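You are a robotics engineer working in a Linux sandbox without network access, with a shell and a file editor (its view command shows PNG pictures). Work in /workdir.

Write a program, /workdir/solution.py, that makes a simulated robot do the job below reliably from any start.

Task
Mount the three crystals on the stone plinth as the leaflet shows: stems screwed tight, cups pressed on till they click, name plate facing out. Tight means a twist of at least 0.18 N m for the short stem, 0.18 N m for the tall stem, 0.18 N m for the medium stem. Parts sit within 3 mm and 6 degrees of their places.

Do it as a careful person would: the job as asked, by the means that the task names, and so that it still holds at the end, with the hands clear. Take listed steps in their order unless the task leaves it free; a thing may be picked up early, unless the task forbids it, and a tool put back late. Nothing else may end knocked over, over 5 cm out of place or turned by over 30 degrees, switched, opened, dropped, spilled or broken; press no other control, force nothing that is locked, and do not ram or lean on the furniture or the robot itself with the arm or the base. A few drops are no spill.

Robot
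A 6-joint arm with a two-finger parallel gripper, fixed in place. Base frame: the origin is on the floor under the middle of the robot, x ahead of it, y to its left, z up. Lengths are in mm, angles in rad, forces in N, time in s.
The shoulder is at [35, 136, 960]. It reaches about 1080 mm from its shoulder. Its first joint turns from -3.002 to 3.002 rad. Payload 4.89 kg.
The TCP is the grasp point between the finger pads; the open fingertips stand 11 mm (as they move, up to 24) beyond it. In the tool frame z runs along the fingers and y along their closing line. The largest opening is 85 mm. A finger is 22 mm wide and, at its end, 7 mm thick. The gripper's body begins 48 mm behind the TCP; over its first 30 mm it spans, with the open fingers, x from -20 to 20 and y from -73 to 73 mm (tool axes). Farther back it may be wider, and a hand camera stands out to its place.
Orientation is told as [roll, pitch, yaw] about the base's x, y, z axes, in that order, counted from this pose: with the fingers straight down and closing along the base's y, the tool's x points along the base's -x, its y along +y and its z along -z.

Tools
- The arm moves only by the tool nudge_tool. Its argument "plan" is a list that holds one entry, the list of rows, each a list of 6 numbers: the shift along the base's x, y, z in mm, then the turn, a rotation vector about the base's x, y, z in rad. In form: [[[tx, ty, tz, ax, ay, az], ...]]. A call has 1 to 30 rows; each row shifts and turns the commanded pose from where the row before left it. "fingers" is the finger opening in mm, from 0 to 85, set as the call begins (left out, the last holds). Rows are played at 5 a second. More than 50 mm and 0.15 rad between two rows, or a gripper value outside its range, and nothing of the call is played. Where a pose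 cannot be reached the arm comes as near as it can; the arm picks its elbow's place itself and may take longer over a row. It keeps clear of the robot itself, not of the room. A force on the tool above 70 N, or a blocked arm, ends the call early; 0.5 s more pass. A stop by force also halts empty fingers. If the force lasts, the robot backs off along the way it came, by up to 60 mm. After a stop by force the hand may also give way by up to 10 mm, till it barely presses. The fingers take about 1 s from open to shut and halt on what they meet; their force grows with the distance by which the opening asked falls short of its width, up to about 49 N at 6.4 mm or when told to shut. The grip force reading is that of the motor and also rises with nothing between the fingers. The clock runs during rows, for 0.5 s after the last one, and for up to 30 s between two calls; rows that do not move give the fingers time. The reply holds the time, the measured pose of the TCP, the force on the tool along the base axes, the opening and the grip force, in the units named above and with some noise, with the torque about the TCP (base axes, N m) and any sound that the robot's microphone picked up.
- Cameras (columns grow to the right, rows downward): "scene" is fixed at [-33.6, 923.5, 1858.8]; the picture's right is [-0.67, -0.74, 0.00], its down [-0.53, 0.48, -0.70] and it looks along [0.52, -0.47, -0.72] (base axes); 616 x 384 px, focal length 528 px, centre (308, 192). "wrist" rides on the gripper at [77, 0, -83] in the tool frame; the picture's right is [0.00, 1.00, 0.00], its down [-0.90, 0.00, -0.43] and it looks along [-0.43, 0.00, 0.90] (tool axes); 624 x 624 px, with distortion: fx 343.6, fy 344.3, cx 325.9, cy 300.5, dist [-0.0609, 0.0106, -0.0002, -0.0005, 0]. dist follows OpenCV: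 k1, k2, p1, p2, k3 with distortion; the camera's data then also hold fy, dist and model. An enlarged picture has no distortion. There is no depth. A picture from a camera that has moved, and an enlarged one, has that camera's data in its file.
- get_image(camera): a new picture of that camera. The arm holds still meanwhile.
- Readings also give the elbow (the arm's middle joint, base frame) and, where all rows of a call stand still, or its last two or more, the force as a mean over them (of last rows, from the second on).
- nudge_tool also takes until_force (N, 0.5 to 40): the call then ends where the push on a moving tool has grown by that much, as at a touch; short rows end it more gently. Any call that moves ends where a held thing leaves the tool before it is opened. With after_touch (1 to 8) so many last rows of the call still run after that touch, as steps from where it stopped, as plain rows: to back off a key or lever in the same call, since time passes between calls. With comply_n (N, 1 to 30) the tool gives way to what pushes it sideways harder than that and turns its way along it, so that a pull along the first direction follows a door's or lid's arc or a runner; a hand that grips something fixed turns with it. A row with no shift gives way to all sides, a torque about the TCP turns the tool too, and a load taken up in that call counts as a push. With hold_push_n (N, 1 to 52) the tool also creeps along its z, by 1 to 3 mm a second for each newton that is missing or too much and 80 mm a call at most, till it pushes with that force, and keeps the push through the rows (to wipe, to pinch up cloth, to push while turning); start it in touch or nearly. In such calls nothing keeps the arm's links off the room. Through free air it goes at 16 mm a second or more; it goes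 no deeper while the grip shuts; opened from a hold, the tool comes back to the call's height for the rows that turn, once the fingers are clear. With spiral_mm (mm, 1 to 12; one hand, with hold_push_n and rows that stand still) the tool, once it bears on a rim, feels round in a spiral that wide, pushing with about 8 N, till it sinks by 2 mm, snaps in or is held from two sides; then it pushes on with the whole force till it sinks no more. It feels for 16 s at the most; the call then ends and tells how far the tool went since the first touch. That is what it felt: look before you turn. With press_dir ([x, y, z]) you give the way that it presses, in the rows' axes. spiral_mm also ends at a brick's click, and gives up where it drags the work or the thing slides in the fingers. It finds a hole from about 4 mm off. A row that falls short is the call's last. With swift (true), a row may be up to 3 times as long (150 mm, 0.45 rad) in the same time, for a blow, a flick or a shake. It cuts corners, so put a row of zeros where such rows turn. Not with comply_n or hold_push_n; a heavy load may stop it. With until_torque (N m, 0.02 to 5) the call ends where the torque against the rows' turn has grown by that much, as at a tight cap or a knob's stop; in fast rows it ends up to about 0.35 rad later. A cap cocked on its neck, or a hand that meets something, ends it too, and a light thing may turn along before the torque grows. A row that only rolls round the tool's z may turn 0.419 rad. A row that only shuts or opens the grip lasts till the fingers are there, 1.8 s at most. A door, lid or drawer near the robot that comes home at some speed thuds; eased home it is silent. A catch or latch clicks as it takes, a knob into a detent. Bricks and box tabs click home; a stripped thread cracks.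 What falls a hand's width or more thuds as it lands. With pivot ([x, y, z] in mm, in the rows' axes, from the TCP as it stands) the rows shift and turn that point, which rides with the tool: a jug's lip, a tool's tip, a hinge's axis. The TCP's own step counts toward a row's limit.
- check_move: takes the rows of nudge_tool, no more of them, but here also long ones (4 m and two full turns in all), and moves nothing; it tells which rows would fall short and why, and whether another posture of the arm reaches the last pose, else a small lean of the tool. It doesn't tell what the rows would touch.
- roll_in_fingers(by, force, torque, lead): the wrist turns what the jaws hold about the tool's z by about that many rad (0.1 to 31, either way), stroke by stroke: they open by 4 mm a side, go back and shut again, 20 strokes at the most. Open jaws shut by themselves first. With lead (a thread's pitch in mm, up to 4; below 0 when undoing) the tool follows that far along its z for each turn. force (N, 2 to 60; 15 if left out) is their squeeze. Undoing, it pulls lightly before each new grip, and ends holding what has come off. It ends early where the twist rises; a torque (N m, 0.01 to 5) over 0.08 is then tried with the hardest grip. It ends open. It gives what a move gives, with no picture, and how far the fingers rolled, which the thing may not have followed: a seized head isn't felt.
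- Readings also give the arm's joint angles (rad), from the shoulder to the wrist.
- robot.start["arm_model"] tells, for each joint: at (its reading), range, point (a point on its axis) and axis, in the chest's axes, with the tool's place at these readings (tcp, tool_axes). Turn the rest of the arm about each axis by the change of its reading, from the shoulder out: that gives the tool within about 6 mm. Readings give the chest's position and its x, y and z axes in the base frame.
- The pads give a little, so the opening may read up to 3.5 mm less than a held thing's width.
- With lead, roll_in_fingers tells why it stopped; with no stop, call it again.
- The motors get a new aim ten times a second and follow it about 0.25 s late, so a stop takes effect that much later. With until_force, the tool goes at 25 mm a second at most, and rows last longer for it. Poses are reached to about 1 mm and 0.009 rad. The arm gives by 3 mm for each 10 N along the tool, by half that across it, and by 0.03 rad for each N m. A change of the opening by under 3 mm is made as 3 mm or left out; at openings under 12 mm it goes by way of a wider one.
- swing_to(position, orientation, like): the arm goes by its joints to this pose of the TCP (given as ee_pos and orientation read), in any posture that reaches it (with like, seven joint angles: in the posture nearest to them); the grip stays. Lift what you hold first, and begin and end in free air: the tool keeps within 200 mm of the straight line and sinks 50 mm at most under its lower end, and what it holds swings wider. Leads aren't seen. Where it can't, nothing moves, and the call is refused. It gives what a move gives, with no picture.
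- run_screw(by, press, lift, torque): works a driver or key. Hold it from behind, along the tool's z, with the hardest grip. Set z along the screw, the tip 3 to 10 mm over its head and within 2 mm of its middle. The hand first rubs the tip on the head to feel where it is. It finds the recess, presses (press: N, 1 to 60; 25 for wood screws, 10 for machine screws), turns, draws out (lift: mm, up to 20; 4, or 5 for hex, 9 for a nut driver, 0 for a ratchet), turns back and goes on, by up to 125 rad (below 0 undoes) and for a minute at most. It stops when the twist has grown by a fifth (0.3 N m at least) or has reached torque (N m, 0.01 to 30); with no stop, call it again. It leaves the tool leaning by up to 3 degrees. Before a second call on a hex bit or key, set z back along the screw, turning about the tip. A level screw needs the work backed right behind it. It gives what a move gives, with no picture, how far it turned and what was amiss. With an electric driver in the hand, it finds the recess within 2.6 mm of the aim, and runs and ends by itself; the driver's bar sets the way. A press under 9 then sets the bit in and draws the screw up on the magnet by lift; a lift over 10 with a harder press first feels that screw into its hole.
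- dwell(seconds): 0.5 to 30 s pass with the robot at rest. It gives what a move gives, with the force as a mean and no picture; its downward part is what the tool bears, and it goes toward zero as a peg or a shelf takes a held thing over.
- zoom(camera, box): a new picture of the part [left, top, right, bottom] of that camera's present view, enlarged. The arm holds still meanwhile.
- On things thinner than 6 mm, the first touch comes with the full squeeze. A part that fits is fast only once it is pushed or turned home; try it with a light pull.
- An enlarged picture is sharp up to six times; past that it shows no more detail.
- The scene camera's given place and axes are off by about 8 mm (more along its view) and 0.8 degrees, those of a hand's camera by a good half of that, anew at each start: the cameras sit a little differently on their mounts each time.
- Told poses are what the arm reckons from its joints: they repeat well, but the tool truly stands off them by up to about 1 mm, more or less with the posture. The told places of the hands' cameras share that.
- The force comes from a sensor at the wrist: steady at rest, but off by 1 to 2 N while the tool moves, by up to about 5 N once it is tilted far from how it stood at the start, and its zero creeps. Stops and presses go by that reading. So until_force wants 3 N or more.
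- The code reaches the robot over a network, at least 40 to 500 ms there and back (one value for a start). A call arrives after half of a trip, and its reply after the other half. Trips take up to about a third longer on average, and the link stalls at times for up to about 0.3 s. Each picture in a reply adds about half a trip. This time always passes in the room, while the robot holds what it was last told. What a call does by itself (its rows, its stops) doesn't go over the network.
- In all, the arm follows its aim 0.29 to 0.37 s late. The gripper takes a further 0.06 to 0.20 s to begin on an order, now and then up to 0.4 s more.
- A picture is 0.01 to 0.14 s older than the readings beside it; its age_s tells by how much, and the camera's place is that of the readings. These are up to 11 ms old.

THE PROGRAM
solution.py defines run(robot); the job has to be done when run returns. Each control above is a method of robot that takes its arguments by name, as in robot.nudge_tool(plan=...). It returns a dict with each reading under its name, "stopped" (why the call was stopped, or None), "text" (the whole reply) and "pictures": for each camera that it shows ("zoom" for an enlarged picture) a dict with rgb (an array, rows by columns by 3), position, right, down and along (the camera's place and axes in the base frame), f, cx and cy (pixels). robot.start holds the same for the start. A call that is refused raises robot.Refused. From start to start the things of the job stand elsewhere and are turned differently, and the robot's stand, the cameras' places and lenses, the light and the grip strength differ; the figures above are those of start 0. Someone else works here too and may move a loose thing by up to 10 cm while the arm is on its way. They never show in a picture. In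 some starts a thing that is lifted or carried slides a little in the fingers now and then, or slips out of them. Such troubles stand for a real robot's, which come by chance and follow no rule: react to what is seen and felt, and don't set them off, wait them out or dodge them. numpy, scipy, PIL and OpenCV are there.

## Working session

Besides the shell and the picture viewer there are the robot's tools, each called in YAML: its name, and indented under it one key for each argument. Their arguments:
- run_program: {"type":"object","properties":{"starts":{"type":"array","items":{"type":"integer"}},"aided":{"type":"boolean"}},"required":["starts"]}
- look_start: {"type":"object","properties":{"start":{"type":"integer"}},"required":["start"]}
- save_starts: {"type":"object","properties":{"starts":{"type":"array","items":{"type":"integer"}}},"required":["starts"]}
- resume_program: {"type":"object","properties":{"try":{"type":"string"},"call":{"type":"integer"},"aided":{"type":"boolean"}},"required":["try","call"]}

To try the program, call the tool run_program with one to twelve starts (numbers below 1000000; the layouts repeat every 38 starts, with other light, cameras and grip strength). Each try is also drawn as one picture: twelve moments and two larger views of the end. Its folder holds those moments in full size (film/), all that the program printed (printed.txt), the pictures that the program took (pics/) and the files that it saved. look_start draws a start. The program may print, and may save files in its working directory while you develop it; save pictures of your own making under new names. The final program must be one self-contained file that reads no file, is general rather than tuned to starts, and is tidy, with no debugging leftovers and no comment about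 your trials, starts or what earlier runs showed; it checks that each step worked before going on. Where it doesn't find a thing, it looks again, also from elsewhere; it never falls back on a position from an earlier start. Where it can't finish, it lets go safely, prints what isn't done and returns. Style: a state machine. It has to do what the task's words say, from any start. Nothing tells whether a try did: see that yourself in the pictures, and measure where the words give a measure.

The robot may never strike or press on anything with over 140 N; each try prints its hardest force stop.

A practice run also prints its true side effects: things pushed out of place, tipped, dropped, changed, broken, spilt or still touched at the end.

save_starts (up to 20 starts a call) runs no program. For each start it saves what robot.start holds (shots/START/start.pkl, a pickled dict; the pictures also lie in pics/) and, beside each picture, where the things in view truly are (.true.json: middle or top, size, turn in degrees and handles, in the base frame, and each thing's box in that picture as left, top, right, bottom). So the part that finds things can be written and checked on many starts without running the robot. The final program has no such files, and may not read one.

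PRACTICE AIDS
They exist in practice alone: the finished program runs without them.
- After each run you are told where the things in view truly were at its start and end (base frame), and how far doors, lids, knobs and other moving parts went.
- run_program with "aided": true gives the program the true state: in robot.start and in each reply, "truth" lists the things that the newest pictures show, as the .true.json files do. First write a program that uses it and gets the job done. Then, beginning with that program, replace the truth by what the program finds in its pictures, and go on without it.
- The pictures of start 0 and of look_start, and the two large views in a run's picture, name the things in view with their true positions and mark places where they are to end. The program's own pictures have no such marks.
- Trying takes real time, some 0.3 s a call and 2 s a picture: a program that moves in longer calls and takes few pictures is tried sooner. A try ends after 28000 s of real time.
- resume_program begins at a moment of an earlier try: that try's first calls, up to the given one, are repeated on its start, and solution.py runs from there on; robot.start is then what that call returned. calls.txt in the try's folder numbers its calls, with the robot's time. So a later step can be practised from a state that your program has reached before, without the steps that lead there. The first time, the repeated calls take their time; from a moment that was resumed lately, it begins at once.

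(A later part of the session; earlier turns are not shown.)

```bash
cd /workdir && cat src/g_*.py src/h_*.py dev/logger.py dev/state.py dev/p1.py dev/p2.py
```

```text
# ---------------------------------------------------------------- choosing grips

APPROACH = 45.0  # the last stretch to a grip and the first one away from it run along the fingers
HOVER = 22.0  # how far above its place a held thing pauses

# Where the pads may bear on a round thing: heights from and to, width, first spin and spin step about its axis.
WAISTS = {
    "short stem": [(27, 38, 25, 0, 15), (0, 14, 29, 0, 15)],
    "tall stem": [(82, 93, 25, 0, 15), (0, 14, 29, 0, 15), (22, 76, 14, 0, 15)],
    "medium stem": [(52, 63, 25, 0, 15), (0, 14, 29, 0, 15), (22, 46, 14, 0, 15)],
    "claw cup": [(10, 22, 42, 0, 60), (31, 35, 55, 30, 60)],
    "deep cup": [(10, 32, 32, 0, 15)],
    "wide cup": [(10, 21, 44, 0, 15)],
    "rose quartz ball": [(19, 29, 48, 0, 15)],
    "amethyst point": [(0, 58, 22.5, 0, 60), (0, 58, 25, 30, 60)],
    "selenite tower": [(1, 30, 38, 0, 15), (33, 47, 30.5, 0, 15)],
}

Grip = collections.namedtuple("Grip", "hand width slant merit")  # hand: the tool's pose in the thing's frame
Move = collections.namedtuple("Move", "merit name grip opening goal final")


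def waist_grips(name, low, high, width):
    """Grips across a waist with the fingers in the thing's x-z plane."""
    tip, pads = fingertip(width), hand_balls(width + 4.8)
    generator = np.arange(low + 0.5, high)[:, None] * Z
    balance = SHAPES[name].patch[:, 2].mean()
    heights = np.linspace(low + 7, high - 7, round((high - low) / 11)) if high - low > 20 else [(low + high) / 2]
    for height, slant, depth, aside in itertools.product(heights, np.radians(np.arange(-135, 136, 7.5)),
                                                         (3, 6, 9, 13), (-4, 0, 4)):
        R = turn(slant * Y) @ FINGERS_DOWN
        hand = Pose(height * Z - R @ [aside, 0, tip - depth], R)
        x, _, z = hand.local(generator).T
        contact = np.sum((np.abs(x) < 10.5) & (z < tip - 1) & (z > tip - 37))
        if contact >= min(6, high - low) and np.min(distances_to(name, Pose(), hand.at(pads[:, :3])) - pads[:, 3]) > -0.2:
            yield Grip(hand, width, abs(slant), 0.5 * min(contact, 14) + 2.2 * np.sqrt(depth) - 0.3 * abs(aside)
                       - 0.06 * abs(height - balance))


@functools.cache
def grips_on(name):
    if name in WAISTS:
        return [grip._replace(hand=level_pose((0, 0, 0), spin) @ grip.hand, merit=grip.merit - first / 15)
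                for low, high, width, first, step in WAISTS[name] for grip in waist_grips(name, low, high, width)
                for spin in np.radians(np.arange(first, 360, step))]
    width, tip_heights = (44, (-2,)) if name == "step plate" else (3, (12, 15, 19))
    grips = []
    for spin, slant, x, height in itertools.product((0, np.pi), np.radians(np.arange(-30, 31, 7.5)),
                                                    range(-36, 37, 12), tip_heights):
        R = turn(spin * Z) @ turn(slant * Y) @ FINGERS_DOWN
        grips.append(Grip(Pose([x, 0, height] - fingertip(width) * R[:, 2], R), width, abs(slant),
                          12 - abs(x) * width / 200 - 0.05 * abs(x) - 0.4 * (height - tip_heights[0])))
    return grips


class Planner:
    """Chooses how to take a thing and where to put it: at its seat, or first somewhere handier."""

    def __init__(self, arm, scene):
        self.arm, self.scene = arm, scene
        self.failed = collections.defaultdict(list)

    def opening_for(self, tool, width, others, everything):
        """(room, opening) with which the fingers best get round a thing, or None."""
        arm = self.arm
        if arm.room(others, tool, width + 3.6, spare=0.8, enough=1) < 0:
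            return None
        if arm.kinematics.easy_joints(tool.shifted(25 * Z), 0.5) is None:
            return None
        options = [(min(arm.room(others, tool, width + 2 * play, spare=0.8, enough=4), play - 1.2), width + 2 * play)
                   for play in (8, 5, 3, 1.8)]
        for room, opening in sorted(options, reverse=True):
            if room > 0 and all(arm.room(everything, tool.shifted(-back * tool.axis), opening, spare=0.6, enough=1) > 0
                                for back in (4, 10, 18, 30, APPROACH)):
                return room, opening
        return None

    def delivery(self, grip, spin, goals, obstacles):
        """The best of the goals (merit, pose) for a thing in this grip, taken with the wrist at spin; or None."""
        arm = self.arm
        options = []
        for merit, goal in goals:
            q = arm.kinematics.easy_joints(goal @ grip.hand, 0.8)
            if q is not None:
                options.append((merit - 0.25 * q[5] ** 2 - 0.4 * abs(q[5] + spin), goal))
        best = None
        for merit, goal in sorted(options, key=lambda option: -option[0]):
            if best and merit < best[0]:
                break
            tool = (goal @ grip.hand).shifted(3.5 * Z)
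            room = 8.0
            for pose in (tool, tool.shifted(-APPROACH * tool.axis), tool.shifted(2 * HOVER * Z)):
                room = arm.room(obstacles, pose, grip.width + 10, spare=0.6, enough=room) if room > 0 else room
            if room > 0 and (best is None or merit + 1.5 * (room - 8) > best[0]):
                best = merit + 1.5 * (room - 8), goal
        return best

    def best(self, name, goals, most_slant, slant_cost, ignore=()):
        """The best move to one of goals(grip), or None."""
        pose, bench = self.scene.poses[name], self.scene.bench
        everything, others = self.scene.obstacles(ignore), self.scene.obstacles((name, *ignore))
        options = []
        for grip in grips_on(name):
            up = pose.R[2] @ grip.hand.R
            if grip.slant > most_slant or up[2] > -0.45:
                continue
            balls = hand_balls(grip.width + 3.6)
            lowest = np.min(balls[:, :3] @ up - balls[:, 3]) + pose.at(grip.hand.p)[2] - bench.level
            if lowest > 0:
                merit = grip.merit - slant_cost(grip) - 5 * np.arccos(min(1.0, -up[2])) ** 2
                options.append((merit + 5 * np.sqrt(min(lowest, 4)), merit, grip))
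        best, delivered, hopeless = None, 0, collections.Counter()
        for hope, merit, grip in sorted(options, key=lambda option: -option[0]):
            if best and (hope < best.merit + 1 or delivered > 30):
                break
            tool = pose @ grip.hand
            kind = grip.width, *np.round(grip.hand.R[2], 2), round(grip.hand.p[2] / 8)
            fingers = hopeless[kind] < 3 and self.opening_for(tool, grip.width, others, everything)
            if not fingers:
                continue
            spin = self.arm.wrist(tool)[2]
            merit += 5 * np.sqrt(fingers[0]) - 0.25 * spin ** 2 - 4 * sum(
                np.linalg.norm(tool.at(60 * np.eye(3)) - old.at(60 * np.eye(3))) < 25 for old in self.failed[name])
            if best and merit < best.merit:
                continue
            found = self.delivery(grip, spin, goals(grip), others)
            delivered += bool(found)
            hopeless[kind] += not found and name in WAISTS
            if found and (best is None or merit + found[0] > best.merit):
                best = Move(merit + found[0], name, grip, fingers[1], found[1], False)
        return best

    def free_spots(self, name, toward):
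        """(merit, point) for a few bare places on the bench, well away from its edge and easy to reach."""
        scene, bench = self.scene, self.scene.bench
        here = scene.poses[name].p
        points = grid(bench.frame, *(np.arange(a, b, 18.0) for a, b in zip(bench.low, bench.high))).reshape(-1, 3)
        stretch = np.linalg.norm((points - self.arm.kinematics.base)[:, :2], axis=1)
        way = np.linalg.norm(points - here, axis=1) + np.linalg.norm(points - toward, axis=1)
        merits = -0.012 * way - 0.06 * np.maximum(stretch - 790, 0) + 0.06 * np.minimum(bench.inset(points), 170)
        free = scene.free_round(points, name) - SHAPES[name].radius
        merits += 0.25 * np.minimum(free, 40) + 0.05 * np.minimum(scene.free_round(points, name, (60, 100)), 120)
        fit_for_use = (bench.inset(points) > 60) & (stretch < 880) & (free > 12)
        chosen = []
        for k in np.argsort(-merits):
            if len(chosen) < 8 and fit_for_use[k] and all(np.linalg.norm(points[k] - points[j]) > 55 for j in chosen):
                chosen.append(k)
        return [(merits[k] - merits[chosen[0]], points[k]) for k in chosen]

    def plan(self, name, seats, ignore=()):
        """The next move for a thing on its way to one of the seats (none: just out of the way), or None."""
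        pose, shape = self.scene.poses[name], SHAPES[name]
        if seats and (is_upright(pose) or name not in WAISTS):
            move = self.best(name, lambda grip: [(0, seat) for seat in seats],
                             0.3 if name in STEMS + CUPS else 0.6, lambda grip: 25 * grip.slant, ignore)
            if move or name not in WAISTS:
                return move and move._replace(final=True)
        spots = self.free_spots(name, seats[0].p if seats else pose.p)
        standing = [(merit, level_pose(point, k * np.pi / 6)) for merit, point in spots for k in range(12)]
        move = self.best(name, lambda grip: standing, 1.1, lambda grip: 5 * grip.slant ** 2, ignore)
        lying = min(resting_attitudes(shape, [0], False), key=lambda attitude: abs(attitude.axis[2]))
        if move or abs(lying.axis[2]) > 0.5:
            return move
        places = [(merit - 4 * abs(swing), level_pose(point, yaw_of(-point) - yaw_of(lying.axis) + swing) @ lying)
                  for merit, point in spots for swing in (0, -0.5, 0.5, -1.0, 1.0)]
        spine = np.outer(np.linspace(0, shape.height, 4), Z)
        places = [(merit, place) for merit, place in places
                  if self.scene.free_round(place.at(spine), name).min() > shape.radius + 14]
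        rolls = [level_pose((0, 0, 0), k * np.pi / 12) for k in range(24)]

        def laid_down(grip):
            roll = min(rolls, key=lambda other: (lying @ other @ grip.hand).axis[2])
            return [(merit, place @ roll) for merit, place in places]

        return self.best(name, laid_down, np.pi, lambda grip: 5 * (grip.slant - np.pi / 2) ** 2, ignore)


# ---------------------------------------------------------------- handling the parts

# How far above its seat a part first meets what takes it.
ENTRY = {"step plate": 15.0, "name plate": 8.0, "rose quartz ball": 8.0, "amethyst point": 18.0, "selenite tower": 7.0}
ENTRY |= dict.fromkeys(STEMS, 10.0) | dict.fromkeys(CUPS, PIN_LENGTH)


def centred(name, in_hand):
    """A thing's pose in the tool frame once the fingers have squared it and pushed it to their middle."""
    pinch = in_hand.local(15 * Z)
    if name in WAISTS:
        about, swing = in_hand.at(pinch * Z), turn_onto(in_hand.axis, in_hand.axis * [1, 0, 1])
    else:
        about, swing = in_hand.at(pinch * [1, 0, 1]), turn_onto(in_hand.R[:, 1], in_hand.R[:, 1] * Y)
    return in_hand.turned(swing, about).shifted(-about * Y)


class Fitter:
    """Takes things, sets them down and fits them."""

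    def __init__(self, arm, scene):
        self.arm, self.scene = arm, scene
        self.first_seen = None

    def take(self, move):
        arm, name = self.arm, move.name
        shape, pose = SHAPES[name], self.scene.poses[name]
        tool = pose @ move.grip.hand
        ready = tool.shifted(-APPROACH * tool.axis)
        arm.travel(ready, move.opening)
        views = [arm.close_up(pose.at(shape.middle), shape.size + 20)]
        seen = fit(shape, pose, views, LEVEL)
        shift = seen.at(shape.middle) - pose.at(shape.middle)
        print("LAST LOOK", name, shift.round(2), likeness(shape, seen, views, least=0.3))  # DEV
        if np.linalg.norm(shift) > 3 or likeness(shape, seen, views, least=0.3) < POSSIBLE:
            raise Trouble(f"the {name} is no longer where it was")
        arm.settle(ready)
        arm.straight(tool, stride=5.0, until_force=9.0)
        if (tool.p - arm.tool.p) @ tool.axis > 2.5:
            arm.straight(ready)
            raise Trouble(f"the fingers met something on their way to the {name}")
        arm.fingers(0)
        arm.fingers(0)
        if not -4.5 < arm.gap - move.grip.width < 3.5 or arm.gap < 0.8:
            self.let_go(move.opening)
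            raise Trouble(f"the fingers did not close on the {name}")
        arm.held, arm.in_hand = name, centred(name, arm.tool.inverse() @ pose)
        self.first_seen = None
        self.check_hold()
        arm.straight(arm.aim.shifted(24 * Z), stride=6.0)

    def check_hold(self):
        """Looks at the held thing and follows how it has slid in the fingers since they shut."""
        arm = self.arm
        shape, pose = SHAPES[arm.held], arm.tool @ arm.in_hand
        views = [arm.close_up(pose.at(shape.middle), shape.size + 12)]
        seen = fit(shape, pose, views, (5, 5, 5, 0, 0.15, 0), axes=arm.tool.R)
        d = arm.tool.inverse() @ seen  # DEV
        print("HOLD", arm.held, (d.p - arm.in_hand.p).round(2), turn_vector(d.R @ arm.in_hand.R.T).round(3), round(likeness(shape, seen, views, least=0.3), 2))  # DEV

    def let_go(self, opening):
        """Opens the fingers and draws them off what they held."""
        arm = self.arm
        arm.held = None
        arm.fingers(opening)
        arm.straight(arm.aim.shifted(-APPROACH * arm.aim.axis), stride=9.0)

    def bring_over(self, goal, height):
        arm = self.arm
        arm.travel((goal @ arm.in_hand.inverse()).shifted(height * Z))
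        self.check_hold()

    def lower(self, goal, force=4.0):
        """Lowers the held thing till it bears on something; how far above the goal that is."""
        arm = self.arm
        above = (arm.aim @ arm.in_hand).p[2] - goal.p[2]
        arm.straight(arm.aim.shifted(-(above + 5) * Z), stride=1.5, until_force=force)
        return (arm.tool @ arm.in_hand).p[2] - goal.p[2]

    def set_down(self, move):
        self.bring_over(move.goal, 14.0)
        print("SET DOWN at", self.lower(move.goal))
        self.scene.place(move.name, move.goal)
        self.let_go(move.grip.width + 14)

    def seat(self, move):
        plinth = self.scene.poses["plinth"]
        return Pose(plinth.at(SEATS[move.name]), move.goal.R)

    def offer(self, move):
        arm, name = self.arm, move.name
        self.bring_over(move.goal, ENTRY[name] + 14)
        plinth = self.scene.poses["plinth"]
        views = [arm.close_up(plinth.at(PLINTH_TOP * Z), 150)]
        seen = fit(SHAPES["plinth"], plinth, views, LEVEL)
        print("PLINTH", (seen.at(SEATS[name]) - plinth.at(SEATS[name])).round(2), likeness(SHAPES["plinth"], seen, views, least=0.2))  # DEV
        goal = self.seat(move)
        over = (goal @ arm.in_hand.inverse()).shifted((ENTRY[name] + 5) * Z)
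        arm.straight(over, stride=5.0, rest=1)
        arm.settle(over, arm.in_hand.p)
        return goal




# ======== development logging (not part of the final program)
import time as _time, pickle as _pickle, builtins as _b, os as _os
_log = open('log.txt', 'w'); _rec = []; TRUTH = {}; _n = [0]; _t0 = _time.time()
def print(*a, **k): _b.print(*a, file=_log, flush=True)
def _f(v, d=1): return '[' + ','.join('%.*f' % (d, x) for x in v) + ']'
_KNOWN = ('time_s', 'ee_pos', 'orientation', 'contact_force', 'moment', 'finger_gap', 'finger_force', 'joint angles', 'elbow', 'chest position', 'chest axes', 'mean force', "joints allow a turn about the tool's z of")
class Spy:
    def __init__(s, robot):
        s._r = robot; s.start = robot.start; s.Refused = robot.Refused
        for t in robot.start.get('truth') or []: TRUTH[t['name']] = t
    def __getattr__(s, name):
        def f(**kw):
            import sys
            r = getattr(s._r, name)(**kw); _n[0] += 1
            for t in r.get('truth') or []: TRUTH[t['name']] = t
            fr = sys._getframe(1); who = []
            while fr and len(who) < 3:
                if fr.f_code.co_name not in ('call', 'play', 'picture', 'run', 'work', '<module>', '<genexpr>', '_run_code', '_run_module_as_main'): who.append(fr.f_code.co_name)
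                fr = fr.f_back
            who = '<'.join(who)
            if 'ee_pos' in r:
                s.gap = r['finger_gap']
                extra = [l.split('; the commanded')[0].replace('the force on the tool changed by as much as was asked', 'touch') for l in r['text'].split('\n') if l.split(':')[0] not in _KNOWN]
                opts = ' '.join('%s=%s' % (k, round(v, 2) if isinstance(v, float) else v) for k, v in kw.items() if k not in ('plan', 'press_dir'))
                print('#%d t%.0f %s %s %s|' % (_n[0], r['time_s'], who, len(kw['plan'][0]) if 'plan' in kw else name, opts), _f(r['ee_pos']), _f(r['orientation'], 3), 'F' + _f(r.get('mean force') or r['contact_force']), 'M' + _f(r['moment'], 2), 'g%.1f/%.0f' % (r['finger_gap'], r['finger_force']), '; '.join(extra))
            elif name == 'zoom':
                p = dict(r['pictures']['zoom']); del p['rgb']
                _rec.append(dict(n=_n[0], who=who, gap=s.__dict__.get('gap', 85), truth=dict(TRUTH), **p))
                print('#%d pic%d %s' % (_n[0], len(_rec) - 1, who))
                _pickle.dump(_rec, open('pics.pkl', 'wb'))
            return r
        return f
# dev: keep / restore the scene for resume_program
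def dev_save(scene,arm,tag):
    b=scene.bench; P=lambda p:p and (p.p.round(3).tolist(),p.R.round(6).tolist())
    open('state_%d_%s.py'%(_n[0]+_N0[0],tag.replace(' ','_')),'w').write('STATE='+repr(dict(n=_n[0]+_N0[0],poses={n:P(p) for n,p in scene.poses.items()},clutter=scene.clutter.round(1).tolist(),bench=(P(b.frame),b.low.tolist(),b.high.tolist()),offset=P(arm.optics.offset),tint=arm.optics.tint.tolist(),held=arm.held,in_hand=P(arm.in_hand),aim=P(arm.aim),
        kin={k:np.asarray(v).tolist() for k,v in vars(arm.kinematics).items()},lens={k:float(arm.lens[k]) for k in ('f','cx','cy')}))+'\n')
_N0=[0]
def dev_load(robot):
    S=STATE; _N0[0]=S['n']; sc=Scene(); sc.poses={n:Pose(*v) for n,v in S['poses'].items()}; sc.clutter=np.reshape(S['clutter'],(-1,7)); sc.bench=Bench(Pose(*S['bench'][0]),*S['bench'][1:])
    arm=Arm.__new__(Arm); arm.robot=robot; arm.scene=sc; arm.kinematics=Kinematics.__new__(Kinematics); arm.kinematics.__dict__={k:np.array(v) for k,v in S['kin'].items()}
    arm.lens=dict(S['lens'],rgb=np.zeros((624,624,3))); arm.optics=Optics(); arm.optics.offset=Pose(*S['offset']); arm.optics.tint=np.array(S['tint'])
    arm.held=S['held']; arm.in_hand=S['in_hand'] and Pose(*S['in_hand']); arm._read(robot.start); arm.aim=Pose(*S['aim']); robot.gap=arm.gap
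    return sc,arm
def dev_err(scene,n):
    t=TRUTH.get({'plinth':'stone plinth'}.get(n,n)); p=scene.poses[n]
    if t: print('ERR',n,(p.at(t['size'][2]/2*Z)-t['centre']).round(1),round(np.degrees(angle_between(p.axis,Z))),t['tilt'],'z',t['foot_top_z'],'yaw',t['yaw'])
def seats_of(scene,n):
    yaws=[0] if n=='name plate' else [0,np.pi] if n=='step plate' else np.arange(24)*np.pi/12
    return [scene.poses['plinth']@level_pose(SEATS[n],y) for y in yaws]
def fetch(n,s,P,F):
    for k in range(4):
        print('INSPECT',n,s.inspect(n)); dev_err(s.scene,n)
        m=P.plan(n,seats_of(s.scene,n)); print('PLAN',m.final,m.grip.width,m.grip.slant,m.opening)
        F.take(m)
        if m.final: return m
        F.set_down(m)
def run(robot):
    robot=Spy(robot); scene=Scene(); arm=Arm(robot,scene); s=Surveyor(arm,scene); P=Planner(arm,scene); F=Fitter(arm,scene)
    s.overview(0.0); s.measure_plinth(); V=s.fly_over(); s.read_fixtures(V)
    print(s.read_parts(STEMS+CUPS+CRYSTALS,V,scene.poses['plinth'].p,560)); s.read_clutter(V+s.wide)
    arm.fingers(85); dev_save(scene,arm,'surveyed')
    m=fetch('step plate',s,P,F); goal=F.offer(m); print('LOWER',F.lower(goal,6.0)); F.let_go(58); scene.poses[m.name]=goal; dev_save(scene,arm,'plate')
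    m=fetch('short stem',s,P,F); goal=F.offer(m); dev_save(scene,arm,'offered'); print('LOWER',F.lower(goal)); dev_save(scene,arm,'lowered')
    F.check_hold(); print(TRUTH['short stem'])
def tr(arm,n):
    arm.close_up(arm.tool.at(30*Z),70); t=TRUTH[n]; print('TRUE',n,t['centre'],t['yaw'],t['tilt'],t['foot_top_z'],TRUTH['stone plinth']['centre'],TRUTH['stone plinth']['yaw'])
def run(robot):
    robot=Spy(robot); scene,arm=dev_load(robot); s=Surveyor(arm,scene); P=Planner(arm,scene); F=Fitter(arm,scene)
    n=arm.held; arm.held=None
    arm.call('roll_in_fingers',by=31,lead=1.25,torque=0.25,force=25); tr(arm,n)
    arm.fingers(0); home=arm.aim; L=[]
    for j in range(1,14):
        arm.play([home.turned(turn(-0.015*j*Z),home.p)],rest=2); L.append(round(float(arm.moment[2]),2))
        if j%4==0: tr(arm,n)
        if arm.moment[2]>0.7: break
    print('TORQUES',L); tr(arm,n)
    F.let_go(40); scene.poses[n]=scene.poses['plinth']@Pose(SEATS[n]); print('INSPECT',s.inspect('plinth'),s.inspect(n)); print(scene.poses['plinth'].local(scene.poses[n].p))
    m=fetch('claw cup',s,P,F); goal=F.offer(m); dev_save(scene,arm,'offered'); print('LOWER',F.lower(goal)); tr(arm,m.name)
    arm.play([],10,hold_push_n=50.0,spiral_mm=3.0,press_dir=[0,0,-1]); print('PRESS',(arm.tool@arm.in_hand).p-goal.p,arm.reply['text'].split('elbow')[0][-200:]); tr(arm,m.name); F.check_hold()
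    arm.straight(arm.aim.shifted(0.1*Z),rest=2)
    F.let_go(60); scene.poses[m.name]=goal; print('INSPECT',s.inspect(m.name),scene.poses['plinth'].local(scene.poses[m.name].p)-SEATS[m.name])
    m=fetch('rose quartz ball',s,P,F); goal=F.offer(m); print('LOWER',F.lower(goal)); F.let_go(62); tr(arm,m.name)
    scene.poses[m.name]=goal; print('INSPECT',s.inspect(m.name),scene.poses['plinth'].local(scene.poses[m.name].p)-SEATS[m.name]); arm.fingers(85); dev_save(scene,arm,'ball')
```

```bash
cd /workdir && cat dev/off.py dev/o2.py dev/o5.py lg.sh mont.py; ls runs scenes
```

```text
"""offline harness: exec src, load a run's pictures"""
import glob,pickle,sys,time,os
sys.path.insert(0,'/workdir')
SRC=''.join(open(f).read() for f in sorted(glob.glob('/workdir/src/[a-z]_*.py')))
open('/tmp/allsrc_%d.py'%os.getpid(),'w').write(SRC)
exec(compile(SRC,'/tmp/allsrc_%d.py'%os.getpid(),'exec'))
from PIL import Image
from mont import mont
np.set_printoptions(precision=2,suppress=True,linewidth=160)
cv2.setNumThreads(1)
class FakeRobot:
    class Refused(Exception): pass
    def __init__(s,start): s.start=pickle.load(open(f'/workdir/shots/{start%38}/start.pkl','rb'))
class Data:
    def __init__(s,d):
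        s.d=d; s.rec=pickle.load(open(d+'/pics.pkl','rb')); s.files=sorted(glob.glob(d+'/pics/*zoom.png'),key=lambda f:int(os.path.basename(f).split('_')[0]))
        s.start=int(d.split('start')[-1]); s.scene=Scene(); s.arm=Arm(FakeRobot(s.start),s.scene); s.sv=Surveyor(s.arm,s.scene)
    def view(s,k):
        v=View.of(dict(s.rec[k],rgb=np.array(Image.open(s.files[k]).convert('RGB'))),s.arm.optics,min(85,s.rec[k]['gap'])); v.file=s.files[k]; v.k=k; return v
    def idx(s,who):
        out=[]
        for k,r in enumerate(s.rec):
            if who in r['who']: out.append(k)
            elif out: break
        return out
    def views(s,who): return [s.view(k) for k in s.idx(who)]
    def basic(s):
        f=s.arm.robot.start['pictures']['scene']; w=f['position']+f['along']*(740-f['position'][2])/f['along'][2]
        s.sv.wide=s.views('overview'); s.sv.read_overview(750*heading(yaw_of(w))); s.near=s.views('measure_plinth'); s.sv.read_plinth(s.near)
        s.truth=s.rec[s.idx('fly_over')[-1]]['truth']
        return s
def true_flat(t): return level_pose([*t['centre'][:2],t['foot_top_z'][0]],np.radians(t['yaw']))
def draw(v,items,crop=None,size=400):
    im=np.array(Image.open(v.file).convert('RGB')); k=1; o=np.zeros(2)
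    if crop is not None:
        c=v.project(crop[0]); r=crop[1]/v.grain(crop[0]); k=size/(2*r); o=c-r
        im=cv2.warpAffine(im,np.array([[k,0,-k*o[0]],[0,k,-k*o[1]]]),(size,size),flags=cv2.INTER_CUBIC)
    for name,pose in items:
        sh=SHAPES[name]; e=sh.outline(pose.local(v.camera.p))
        for (u,w),wt in zip((v.project(pose.at(e[:,:3]))-o)*k,e[:,6]):
            if abs(u)<3000 and abs(w)<3000: cv2.circle(im,(int(u*8),int(w*8)),7,(0,255,0) if wt>0.5 else (0,200,255),-1,cv2.LINE_AA,3)
    return im
def ortho(v,frame,hx,hy,z,res=0.25):
    im=np.array(Image.open(v.file).convert('RGB'))
    pts=grid(frame,np.arange(-hx,hx,res),np.arange(-hy,hy,res))+z*Z
    im=np.ascontiguousarray(sample(im,v.project(pts)).transpose(1,0,2)[::-1])
    for x in np.arange(-(hx//10)*10,hx,10):
        for y in np.arange(-(hy//10)*10,hy,10): cv2.circle(im,(int((x+hx)/res),int((hy-y)/res)-1),2 if x%50==0 and y%50==0 else 1,(0,255,255) if x%50==0 and y%50==0 else (0,0,255),-1)
    return im
def load_scene(st):
    d=pickle.load(open(f'/workdir/scenes/{st}.pkl','rb')); sc=Scene(); sc.poses={n:Pose(*v) for n,v in d['poses'].items()}; sc.clutter=d['clutter']; b=d['bench']; sc.bench=Bench(Pose(b[0],b[1]),b[2],b[3])
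    for n,p in sc.poses.items():
        if n in WAISTS and (p.axis[2]>0.98 or 'ball' in n): p=sc.poses[n]=p.turned(turn_onto(p.axis,Z),p.at(SHAPES[n].middle)); p.p[2]=sc.bench.level+sc.ground(p.p)
    return sc,Arm(FakeRobot(int(st)),sc)
exec(open('dev/off.py').read())
for st in sys.argv[1:]:
    t=time.time(); D=Data(glob.glob(f'runs/01[23]_start{st}')[0] if st.isdigit() else st).basic(); V=D.views('fly_over'); t1=time.time()
    try: D.sv.read_fixtures(V)
    except Trouble as e: print(st,e); continue
    out=[]
    for n in ('crystal board','peg board','step plate','name plate'):
        p=D.scene.poses[n]; q=true_flat(D.truth[n]); e=np.linalg.norm((p.p-q.p)[:2])
        if e>2: out.append('%s %.1f %.2f'%(n,e,turn_vector(p.R@q.R.T)[2]))
    C={}; orig=D.sv.candidates
    def cand(n,*a): C[n]=orig(n,*a); return C[n]
    D.sv.candidates=cand
    sc=D.sv.read_parts(STEMS+CUPS+CRYSTALS,V,D.scene.poses['plinth'].p,560)
    for n,s in sc.items():
        err=lambda p:np.linalg.norm(p.at((17 if 'claw' in n else SHAPES[n].height/2)*Z)-D.truth[n]['centre'])
        p=D.scene.poses.get(n)
        rival=max([x for x,q in C[n] if err(q)>15 and D.scene.overlap(n,q)<0.12],default=0)
        if p is None: out.append(n+' MISSING'); continue
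        dt=np.degrees(angle_between(p.axis,Z))-D.truth[n]['tilt']
        out.append('%s %.2f/%.2f%s'%(n[:4],s,rival,'' if err(p)<3 and (abs(dt)<6 or 'ball' in n) else ' !!%.0fmm %.0fdeg'%(err(p),dt)))
    print(st,'t%.0f'%(time.time()-t),'; '.join(out),flush=True)
    D.sv.read_clutter(V+D.sv.wide); b=D.scene.bench
    os.makedirs('scenes',exist_ok=True)
    pickle.dump(dict(poses={n:(p.p,p.R) for n,p in D.scene.poses.items()},clutter=D.scene.clutter,bench=(b.frame.p,b.frame.R,b.low,b.high)),open(f'scenes/{D.start%38}.pkl','wb'))
exec(open('dev/off.py').read())
for st in sys.argv[1:]:
    sc,arm=load_scene(st); P=Planner(arm,sc); out=[]; t=time.time()
    for n in SEATS:
        yaws=[0] if n=='name plate' else [0,np.pi] if n=='step plate' else np.arange(24)*np.pi/12
        seats=[sc.poses['plinth']@level_pose(SEATS[n],y) for y in yaws]
        txt=n[:4]
        for k in range(4):
            if n not in sc.poses: txt+=' missing'; break
            m=P.plan(n,seats)
            if m is None: txt+=' NONE'; break
            tool=sc.poses[n]@m.grip.hand
            if not(m.final and m.grip.slant==0 and m.merit>15): txt+=' [%s w%g a%.0f t%.0f p%g m%.0f]'%('F' if m.final else 'S' if is_upright(m.goal) else 'L',m.grip.width,np.degrees(m.grip.slant),np.degrees(angle_between(tool.axis,-Z)),(m.opening-m.grip.width)/2,m.merit)
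            sc.poses[n]=m.goal
            if m.final: break
        sc.poses[n]=m.goal if m and m.final and m.name==n else seats[0]
        if len(txt)>4: out.append(txt)
    print(st,'%.0fs'%(time.time()-t),len(sc.clutter),'; '.join(out),flush=True)
d=$(ls -d /workdir/runs/* | tail -1); sed -e "s/\"joints allow[^\"]*\",\? \?//; s/nudge_tool/N/; s/ None / /; s/\[[\"']stopped in row.*//; s/; the commanded pose.*//; s/, /,/g; s/'mean force: \(\[[^]]*\]\)',\?/\1/; s/ \[\]//g" $d/log.txt
import sys
from PIL import Image, ImageDraw
def mont(files,out,cols=2,scale=1.0,label=True):
    ims=[Image.open(f).convert('RGB') if isinstance(f,str) else Image.fromarray(f) for f in files]
    ims=[i.resize((int(i.width*scale),int(i.height*scale)),Image.LANCZOS) for i in ims]
    w=max(i.width for i in ims);h=max(i.height for i in ims)
    rows=(len(ims)+cols-1)//cols
    M=Image.new('RGB',(w*cols,h*rows))
    for k,i in enumerate(ims):
        if label: ImageDraw.Draw(i).text((3,3),files[k][-32:] if isinstance(files[k],str) else str(k),fill=(255,255,0))
        M.paste(i,((k%cols)*w,(k//cols)*h))
    M.save(out)
if __name__=='__main__':
    mont(sys.argv[4:],sys.argv[1],int(sys.argv[2]),float(sys.argv[3]))
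runs:
003_start0
004_start0
005_start0
006_start0
007_start0
008_start0
009_start0
010_start0
011_start12
011_start13
012_start13
013_start0
013_start10
013_start11
013_start12
013_start14
013_start19
013_start20
013_start21
013_start30
013_start36
013_start37
013_start8
014_start20
015_start20
016_start20
017_start20

scenes:
0.pkl
10.pkl
11.pkl
12.pkl
13.pkl
14.pkl
19.pkl
20.pkl
21.pkl
30.pkl
36.pkl
37.pkl
8.pkl
```

```bash
cd /workdir && ls runs/017_start20 runs/017_start20/film | head -50; ls runs/013_start0; python mont.py /tmp/m.png 2 1.0 start0/pics/000_scene.png start0/pics/000_wrist.png; cat runs/017_start20/log.txt | cut -c1-230 | head -120
```

```text
runs/017_start20:
calls.txt
film
film.png
log.txt
pics
pics.pkl
printed.txt
solution.py
state_180_offered.py
state_232_ball.py

runs/017_start20/film:
00_200s.png
01_270s.png
02_285s.png
03_302s.png
04_318s.png
05_336s.png
06_336s.png
07_358s.png
08_378s.png
09_399s.png
10_420s.png
11_427s.png
calls.txt
film
film.png
log.txt
pics
pics.pkl
printed.txt
solution.py
#1 t270  roll_in_fingers by=31 lead=1.25 torque=0.25 force=25| [745.9,276.8,823.9] [0.010,-0.012,-2.354] F[0.4,-0.6,0.5] M[0.11,0.04,0.00] g37.6/0 fingers rolled: 18.151; strokes: 7
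#2 pic0 close_up<tr
TRUE short stem [746.0, 277.0, 807.0] 151.0 0 [780.0, 834.0] [760.0, 197.0, 764.0] -70.0
#3 t272 fingers 1 fingers=0.0| [745.9,276.8,823.9] [0.010,-0.012,-2.354] F[0.4,-0.6,0.7] M[-0.07,-0.05,0.01] g24.8/46 
#4 t274  3 | [745.9,276.8,823.9] [0.009,-0.012,-2.368] F[0.4,-0.5,0.7] M[0.21,0.13,-0.03] g24.4/46 
#5 t275  3 | [745.9,276.8,823.9] [0.009,-0.012,-2.386] F[0.0,-0.2,0.7] M[-0.10,-0.13,0.00] g24.4/45 
#6 t276  3 | [746.0,276.8,823.9] [0.007,-0.012,-2.400] F[-0.1,-0.5,0.6] M[0.30,0.17,-0.02] g24.4/46 
#7 t278  3 | [745.9,276.8,823.9] [0.007,-0.009,-2.414] F[0.4,-0.7,0.5] M[-0.08,-0.08,0.00] g24.4/46 
#8 pic1 close_up<tr
TRUE short stem [746.0, 277.0, 807.0] 147.0 0 [780.0, 834.0] [760.0, 197.0, 764.0] -70.0
#9 t279  3 | [745.9,276.8,823.9] [0.006,-0.010,-2.433] F[0.4,-0.8,0.7] M[0.40,0.27,-0.01] g24.4/46 
#10 t281  3 | [745.9,276.7,823.9] [0.005,-0.005,-2.442] F[0.8,-0.8,0.6] M[0.41,0.33,0.02] g24.4/46 
#11 t282  3 | [745.9,276.8,823.9] [0.007,-0.009,-2.459] F[0.1,-0.9,0.6] M[0.30,-0.01,0.03] g24.4/46 
#12 t284  3 | [745.9,276.8,823.9] [0.005,-0.009,-2.477] F[0.2,-0.6,0.4] M[0.20,0.01,0.01] g24.4/46 
#13 pic2 close_up<tr
TRUE short stem [746.0, 277.0, 807.0] 144.0 0 [780.0, 834.0] [760.0, 197.0, 764.0] -70.0
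#14 t285  3 | [745.9,276.8,823.9] [0.005,-0.009,-2.485] F[0.3,-0.5,0.3] M[0.36,0.24,0.01] g24.4/45 
#15 t286  3 | [746.0,276.8,823.9] [0.005,-0.012,-2.503] F[0.3,-0.7,0.3] M[0.20,-0.01,0.00] g24.4/46 
#16 t288  3 | [745.9,276.8,823.9] [0.005,-0.009,-2.520] F[0.5,-0.8,0.5] M[0.35,0.15,0.01] g24.4/46 
#17 t289  3 | [745.9,276.8,823.9] [0.005,-0.009,-2.535] F[-0.2,-0.9,0.9] M[-0.03,-0.21,0.03] g24.4/46 
#18 pic3 close_up<tr
TRUE short stem [746.0, 277.0, 807.0] 140.0 0 [780.0, 834.0] [760.0, 197.0, 764.0] -70.0
#19 t291  3 | [745.9,276.8,823.9] [0.005,-0.008,-2.550] F[0.1,-1.1,0.6] M[0.23,0.22,0.02] g24.4/46 
TORQUES [-0.03, 0.0, -0.02, 0.0, -0.01, 0.02, 0.03, 0.01, 0.01, 0.0, 0.01, 0.03, 0.02]
#20 pic4 close_up<tr
TRUE short stem [746.0, 277.0, 807.0] 139.0 0 [780.0, 834.0] [760.0, 197.0, 764.0] -70.0
#21 t292 fingers<let_go 1 fingers=40.0| [745.9,276.9,823.9] [0.012,-0.014,-2.551] F[0.2,-0.9,0.7] M[0.13,-0.02,-0.01] g40.3/0 
#22 t294 straight<let_go 6 | [746.1,277.1,869.1] [0.012,-0.014,-2.550] F[-0.2,-0.3,-0.3] M[0.04,-0.03,-0.02] g40.3/0 
#23 t299 travel<look_round<inspect 17 fingers=85.0| [781.1,301.7,982.3] [-0.456,-0.290,-0.513] F[-1.2,1.2,2.1] M[0.01,-0.15,0.04] g85.1/0 
#24 pic5 close_up<look_round<inspect
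#25 t302 travel<look_round<inspect 10 fingers=85.0| [809.1,107.8,985.9] [-0.038,0.317,-1.150] F[1.2,-1.6,-0.6] M[0.23,0.19,0.00] g85.1/0 
#26 pic6 close_up<look_round<inspect
#27 t304 travel<look_round<inspect 8 fingers=85.0| [638.6,92.2,946.3] [0.722,0.063,-1.114] F[-0.2,1.1,-0.8] M[-0.17,-0.05,-0.07] g85.1/0 
#28 pic7 close_up<look_round<inspect
#29 t306 travel<look_round<inspect 4 fingers=85.0| [697.2,180.3,911.5] [0.728,0.063,-0.946] F[-0.7,-0.5,-0.5] M[0.00,-0.09,0.02] g85.1/0 
#30 pic8 close_up<look_round<inspect
#31 t309 travel<look_round<inspect 8 fingers=85.0| [797.0,206.7,930.1] [-0.040,0.316,-1.016] F[0.8,-1.8,-0.3] M[0.24,0.11,-0.03] g85.1/0 
#32 pic9 close_up<look_round<inspect
#33 t312 travel<look_round<inspect 9 fingers=85.0| [778.3,332.1,942.9] [-0.452,-0.291,-0.478] F[-0.5,1.0,1.9] M[0.03,-0.08,0.00] g85.1/0 
#34 pic10 close_up<look_round<inspect
INSPECT True True
[-79.97460198  13.73307051  40.67541251]
#35 t316 travel<look_round<inspect 15 fingers=85.0| [591.5,536.5,857.8] [0.721,0.061,-0.382] F[0.5,-1.3,-1.2] M[0.18,0.04,0.11] g85.1/0 
#36 pic11 close_up<look_round<inspect
#37 t318 travel<look_round<inspect 8 fingers=85.0| [660.0,610.8,876.7] [-0.038,0.321,-0.466] F[1.1,-2.2,-0.3] M[0.31,0.15,-0.09] g85.1/0 
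#38 pic12 close_up<look_round<inspect
#39 t321 travel<look_round<inspect 9 fingers=85.0| [560.1,680.4,897.6] [-0.237,-0.444,-0.045] F[-1.1,1.3,1.3] M[-0.14,-0.05,-0.05] g85.1/0 
#40 pic13 close_up<look_round<inspect
INSPECT claw cup True
ERR claw cup [ 0.  -0.3  0.3] 0 0 z [740.0, 774.0] yaw -136.0
PLAN True 42 0.0 58
#41 t327 travel<take<fetch 20 fingers=58.0| [581.2,644.1,810.2] [-0.002,0.004,1.801] F[-0.2,-0.5,0.9] M[0.05,-0.04,-0.01] g58.4/0 
#42 pic14 close_up<take<fetch
LAST LOOK claw cup [0.56 0.74 0.  ] 0.7959802140135795
#43 t328 settle<take<fetch 2 | [581.5,644.1,810.1] [-0.002,0.005,1.800] F[-0.4,-0.4,0.6] M[0.04,-0.06,0.00] g58.4/0 
#44 t330 settle<take<fetch 2 | [580.7,645.2,811.1] [-0.002,0.005,1.800] F[0.0,-0.4,0.7] M[0.05,-0.01,0.00] g58.4/0 
#45 t331 settle<take<fetch 2 | [580.7,645.2,811.1] [-0.002,0.005,1.800] F[-0.2,-0.3,0.3] M[0.03,-0.04,-0.01] g58.4/0 
#46 t332 settle<take<fetch 2 | [581.2,644.5,810.3] [-0.002,0.005,1.800] F[-0.2,-0.7,0.5] M[0.08,-0.02,0.00] g58.4/0 
#47 t333 settle<take<fetch 2 | [580.9,644.5,810.4] [-0.002,0.005,1.800] F[0.1,-0.7,0.4] M[0.08,0.02,0.00] g58.4/0 
#48 t336 straight<take<fetch 10 until_force=9.0| [581.3,644.6,765.4] [-0.002,0.005,1.800] F[0.0,-0.6,0.5] M[0.10,0.00,0.00] g58.4/0 
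#49 t338 fingers<take<fetch 1 fingers=0.0| [581.4,644.7,765.9] [-0.002,0.005,1.800] F[0.2,-0.4,0.8] M[0.09,0.00,0.00] g43.6/42 
#50 t339 fingers<take<fetch 1 fingers=0.0| [581.4,644.7,765.9] [-0.002,0.005,1.800] F[0.2,-0.3,0.9] M[0.07,0.03,0.00] g43.6/41 
#51 pic15 close_up<check_hold<take
HOLD claw cup [ 0.33 -0.62  0.41] [-0.     0.056  0.   ] 0.8
#52 t341 straight<take<fetch 5 | [581.1,644.5,789.5] [-0.002,0.005,1.800] F[0.0,-0.2,-0.7] M[0.02,0.00,-0.01] g43.6/41 
#53 t346 travel<bring_over<offer 20 | [747.9,277.2,872.3] [0.000,0.010,1.126] F[-0.3,-0.5,-0.9] M[0.05,-0.03,0.00] g43.6/41 
#54 pic16 close_up<check_hold<bring_over
HOLD claw cup [ 0.01 -0.67  0.85] [-0.     0.055  0.   ] 0.76
#55 pic17 close_up<offer
PLINTH [ 0.06  0.14 -0.  ] 0.5277033126889586
#56 t348 straight<offer 3 | [747.6,277.4,862.9] [0.000,0.010,1.126] F[-0.4,-0.6,-0.4] M[0.09,-0.05,0.00] g43.6/41 
#57 t349 settle<offer 2 | [746.9,277.0,863.1] [0.000,0.010,1.126] F[-0.2,-0.6,-0.7] M[0.07,-0.01,-0.02] g43.6/41 
#58 t351 straight<lower 13 until_force=4.0| [746.8,276.7,858.0] [0.000,0.010,1.126] F[-0.2,-0.9,-0.5] M[0.08,0.05,-0.01] g43.6/41 stopped in row 7: touch
LOWER 8.726929667053469
#59 pic18 close_up<tr
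TRUE claw cup [747.0, 277.0, 849.0] -176.0 0 [832.0, 866.0] [760.0, 197.0, 764.0] -70.0
#60 t358  10 hold_push_n=50.0 spiral_mm=3.0| [746.1,276.9,851.0] [-0.002,0.007,1.122] F[-1.5,-0.9,11.1] M[0.23,0.09,0.01] g43.6/40 the tool went since the first touch: [-0.4, 0.1, -1.4]; heard: snap; stopped in row 10: it sank and
PRESS [-0.92917759  0.18347895  1.72684297]  1.122]
contact_force: [-3.1, -1.0, 1.9]
mean force: [-1.48, -0.87, 11.05]
moment: [0.23, 0.09, 0.01]
finger_gap: 43.6
finger_force: 40.5
joint angles: [0.204, 0.728, 0.0, 1.332, 2.058, 1.576, -0.92]

#61 pic19 close_up<tr
TRUE claw cup [746.0, 277.0, 842.0] -176.0 0 [825.0, 859.0] [760.0, 197.0, 764.0] -70.0
#62 pic20 close_up<check_hold
HOLD claw cup [ 0.27 -0.74 -0.79] [-0.    0.03  0.  ] 0.78
#63 t360 straight 3 | [746.1,276.9,851.0] [-0.002,0.007,1.122] F[-4.3,-1.1,2.2] M[0.23,0.10,0.00] g43.6/40 
#64 t362 fingers<let_go 1 fingers=60.0| [746.1,276.9,851.1] [-0.002,0.005,1.122] F[-0.1,-0.7,0.0] M[0.08,-0.03,0.00] g59.7/0 
#65 t364 straight<let_go 5 | [746.9,277.3,895.3] [-0.003,0.014,1.122] F[-0.2,-0.2,0.5] M[0.02,-0.03,-0.01] g59.7/0 
#66 t366 travel<look_round<inspect 7 fingers=85.0| [801.2,236.1,970.1] [0.470,-0.255,0.791] F[1.3,-2.5,-1.3] M[0.37,0.20,0.03] g85.1/0 
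#67 pic21 close_up<look_round<inspect
#68 t369 travel<look_round<inspect 9 fingers=85.0| [770.8,360.4,959.0] [0.010,0.321,1.318] F[-0.4,0.3,1.8] M[0.05,-0.08,0.00] g85.1/0 
#69 pic22 close_up<look_round<inspect
#70 t371 travel<look_round<inspect 8 fingers=85.0| [668.6,347.6,942.3] [-0.731,0.010,1.264] F[-1.6,2.7,1.0] M[-0.31,-0.05,-0.19] g85.1/0 
#71 pic23 close_up<look_round<inspect
INSPECT True [ 0.00204068 -0.70554887  1.92735439]
#72 t375 travel<look_round<inspect 12 fingers=85.0| [586.6,-61.9,878.5] [-0.553,0.192,0.639] F[-1.3,1.9,2.4] M[-0.07,-0.09,0.02] g85.1/0 
#73 pic24 close_up<look_round<inspect
#74 t378 travel<look_round<inspect 7 fingers=85.0| [650.0,-110.9,889.4] [0.007,0.325,0.635] F[0.5,-1.1,0.6] M[0.18,0.05,-0.08] g85.1/0 
#75 pic25 close_up<look_round<inspect
#76 t380 travel<look_round<inspect 10 fingers=85.0| [537.8,-173.8,910.2] [0.046,-0.566,0.117] F[-1.2,1.4,0.4] M[-0.24,-0.10,-0.11] g85.1/0 
#77 pic26 close_up<look_round<inspect
INSPECT rose quartz ball True
ERR rose quartz ball [-0.2 -0.8  0.1] 0 0 z [740.0, 788.0] yaw -93.0
PLAN True 48 0.0 64
#78 t385 travel<take<fetch 11 fingers=64.0| [579.2,-161.9,817.1] [0.000,0.006,-0.527] F[0.2,-0.7,0.2] M[0.10,0.02,0.02] g64.4/0 
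#79 pic27 close_up<take<fetch
LAST LOOK rose quartz ball [-0.09 -0.07  0.  ] 0.9405087601985813
#80 t387 settle<take<fetch 2 | [579.2,-161.9,817.3] [0.000,0.004,-0.527] F[0.2,-0.7,0.0] M[0.09,0.03,0.01] g64.4/0 
#81 t388 settle<take<fetch 2 | [579.2,-162.0,817.3] [0.000,0.004,-0.527] F[0.1,-0.6,-0.2] M[0.08,0.01,0.00] g64.4/0 
#82 t389 settle<take<fetch 2 | [578.3,-161.8,818.2] [0.000,0.004,-0.527] F[0.2,-0.4,0.8] M[0.04,0.05,0.00] g64.4/0 
#83 t390 settle<take<fetch 2 | [579.2,-161.2,817.5] [0.000,0.004,-0.527] F[-0.5,-0.6,0.9] M[0.06,-0.07,0.00] g64.4/0 
#84 t391 settle<take<fetch 2 | [578.9,-162.4,817.5] [0.000,0.004,-0.527] F[-0.4,-0.8,0.5] M[0.10,-0.05,-0.01] g64.4/0 
#85 t394 straight<take<fetch 9 until_force=9.0| [578.9,-162.3,772.1] [0.000,0.004,-0.527] F[0.5,-0.7,0.6] M[0.10,0.08,-0.01] g64.4/0 
#86 t396 fingers<take<fetch 1 fingers=0.0| [578.8,-162.3,772.3] [0.000,0.004,-0.527] F[0.5,-0.8,0.8] M[0.14,0.10,0.00] g47.5/44 
#87 t397 fingers<take<fetch 1 fingers=0.0| [578.8,-162.3,772.3] [0.000,0.004,-0.527] F[0.5,-0.8,0.8] M[0.10,0.04,-0.01] g47.5/45 
#88 pic28 close_up<check_hold<take
```

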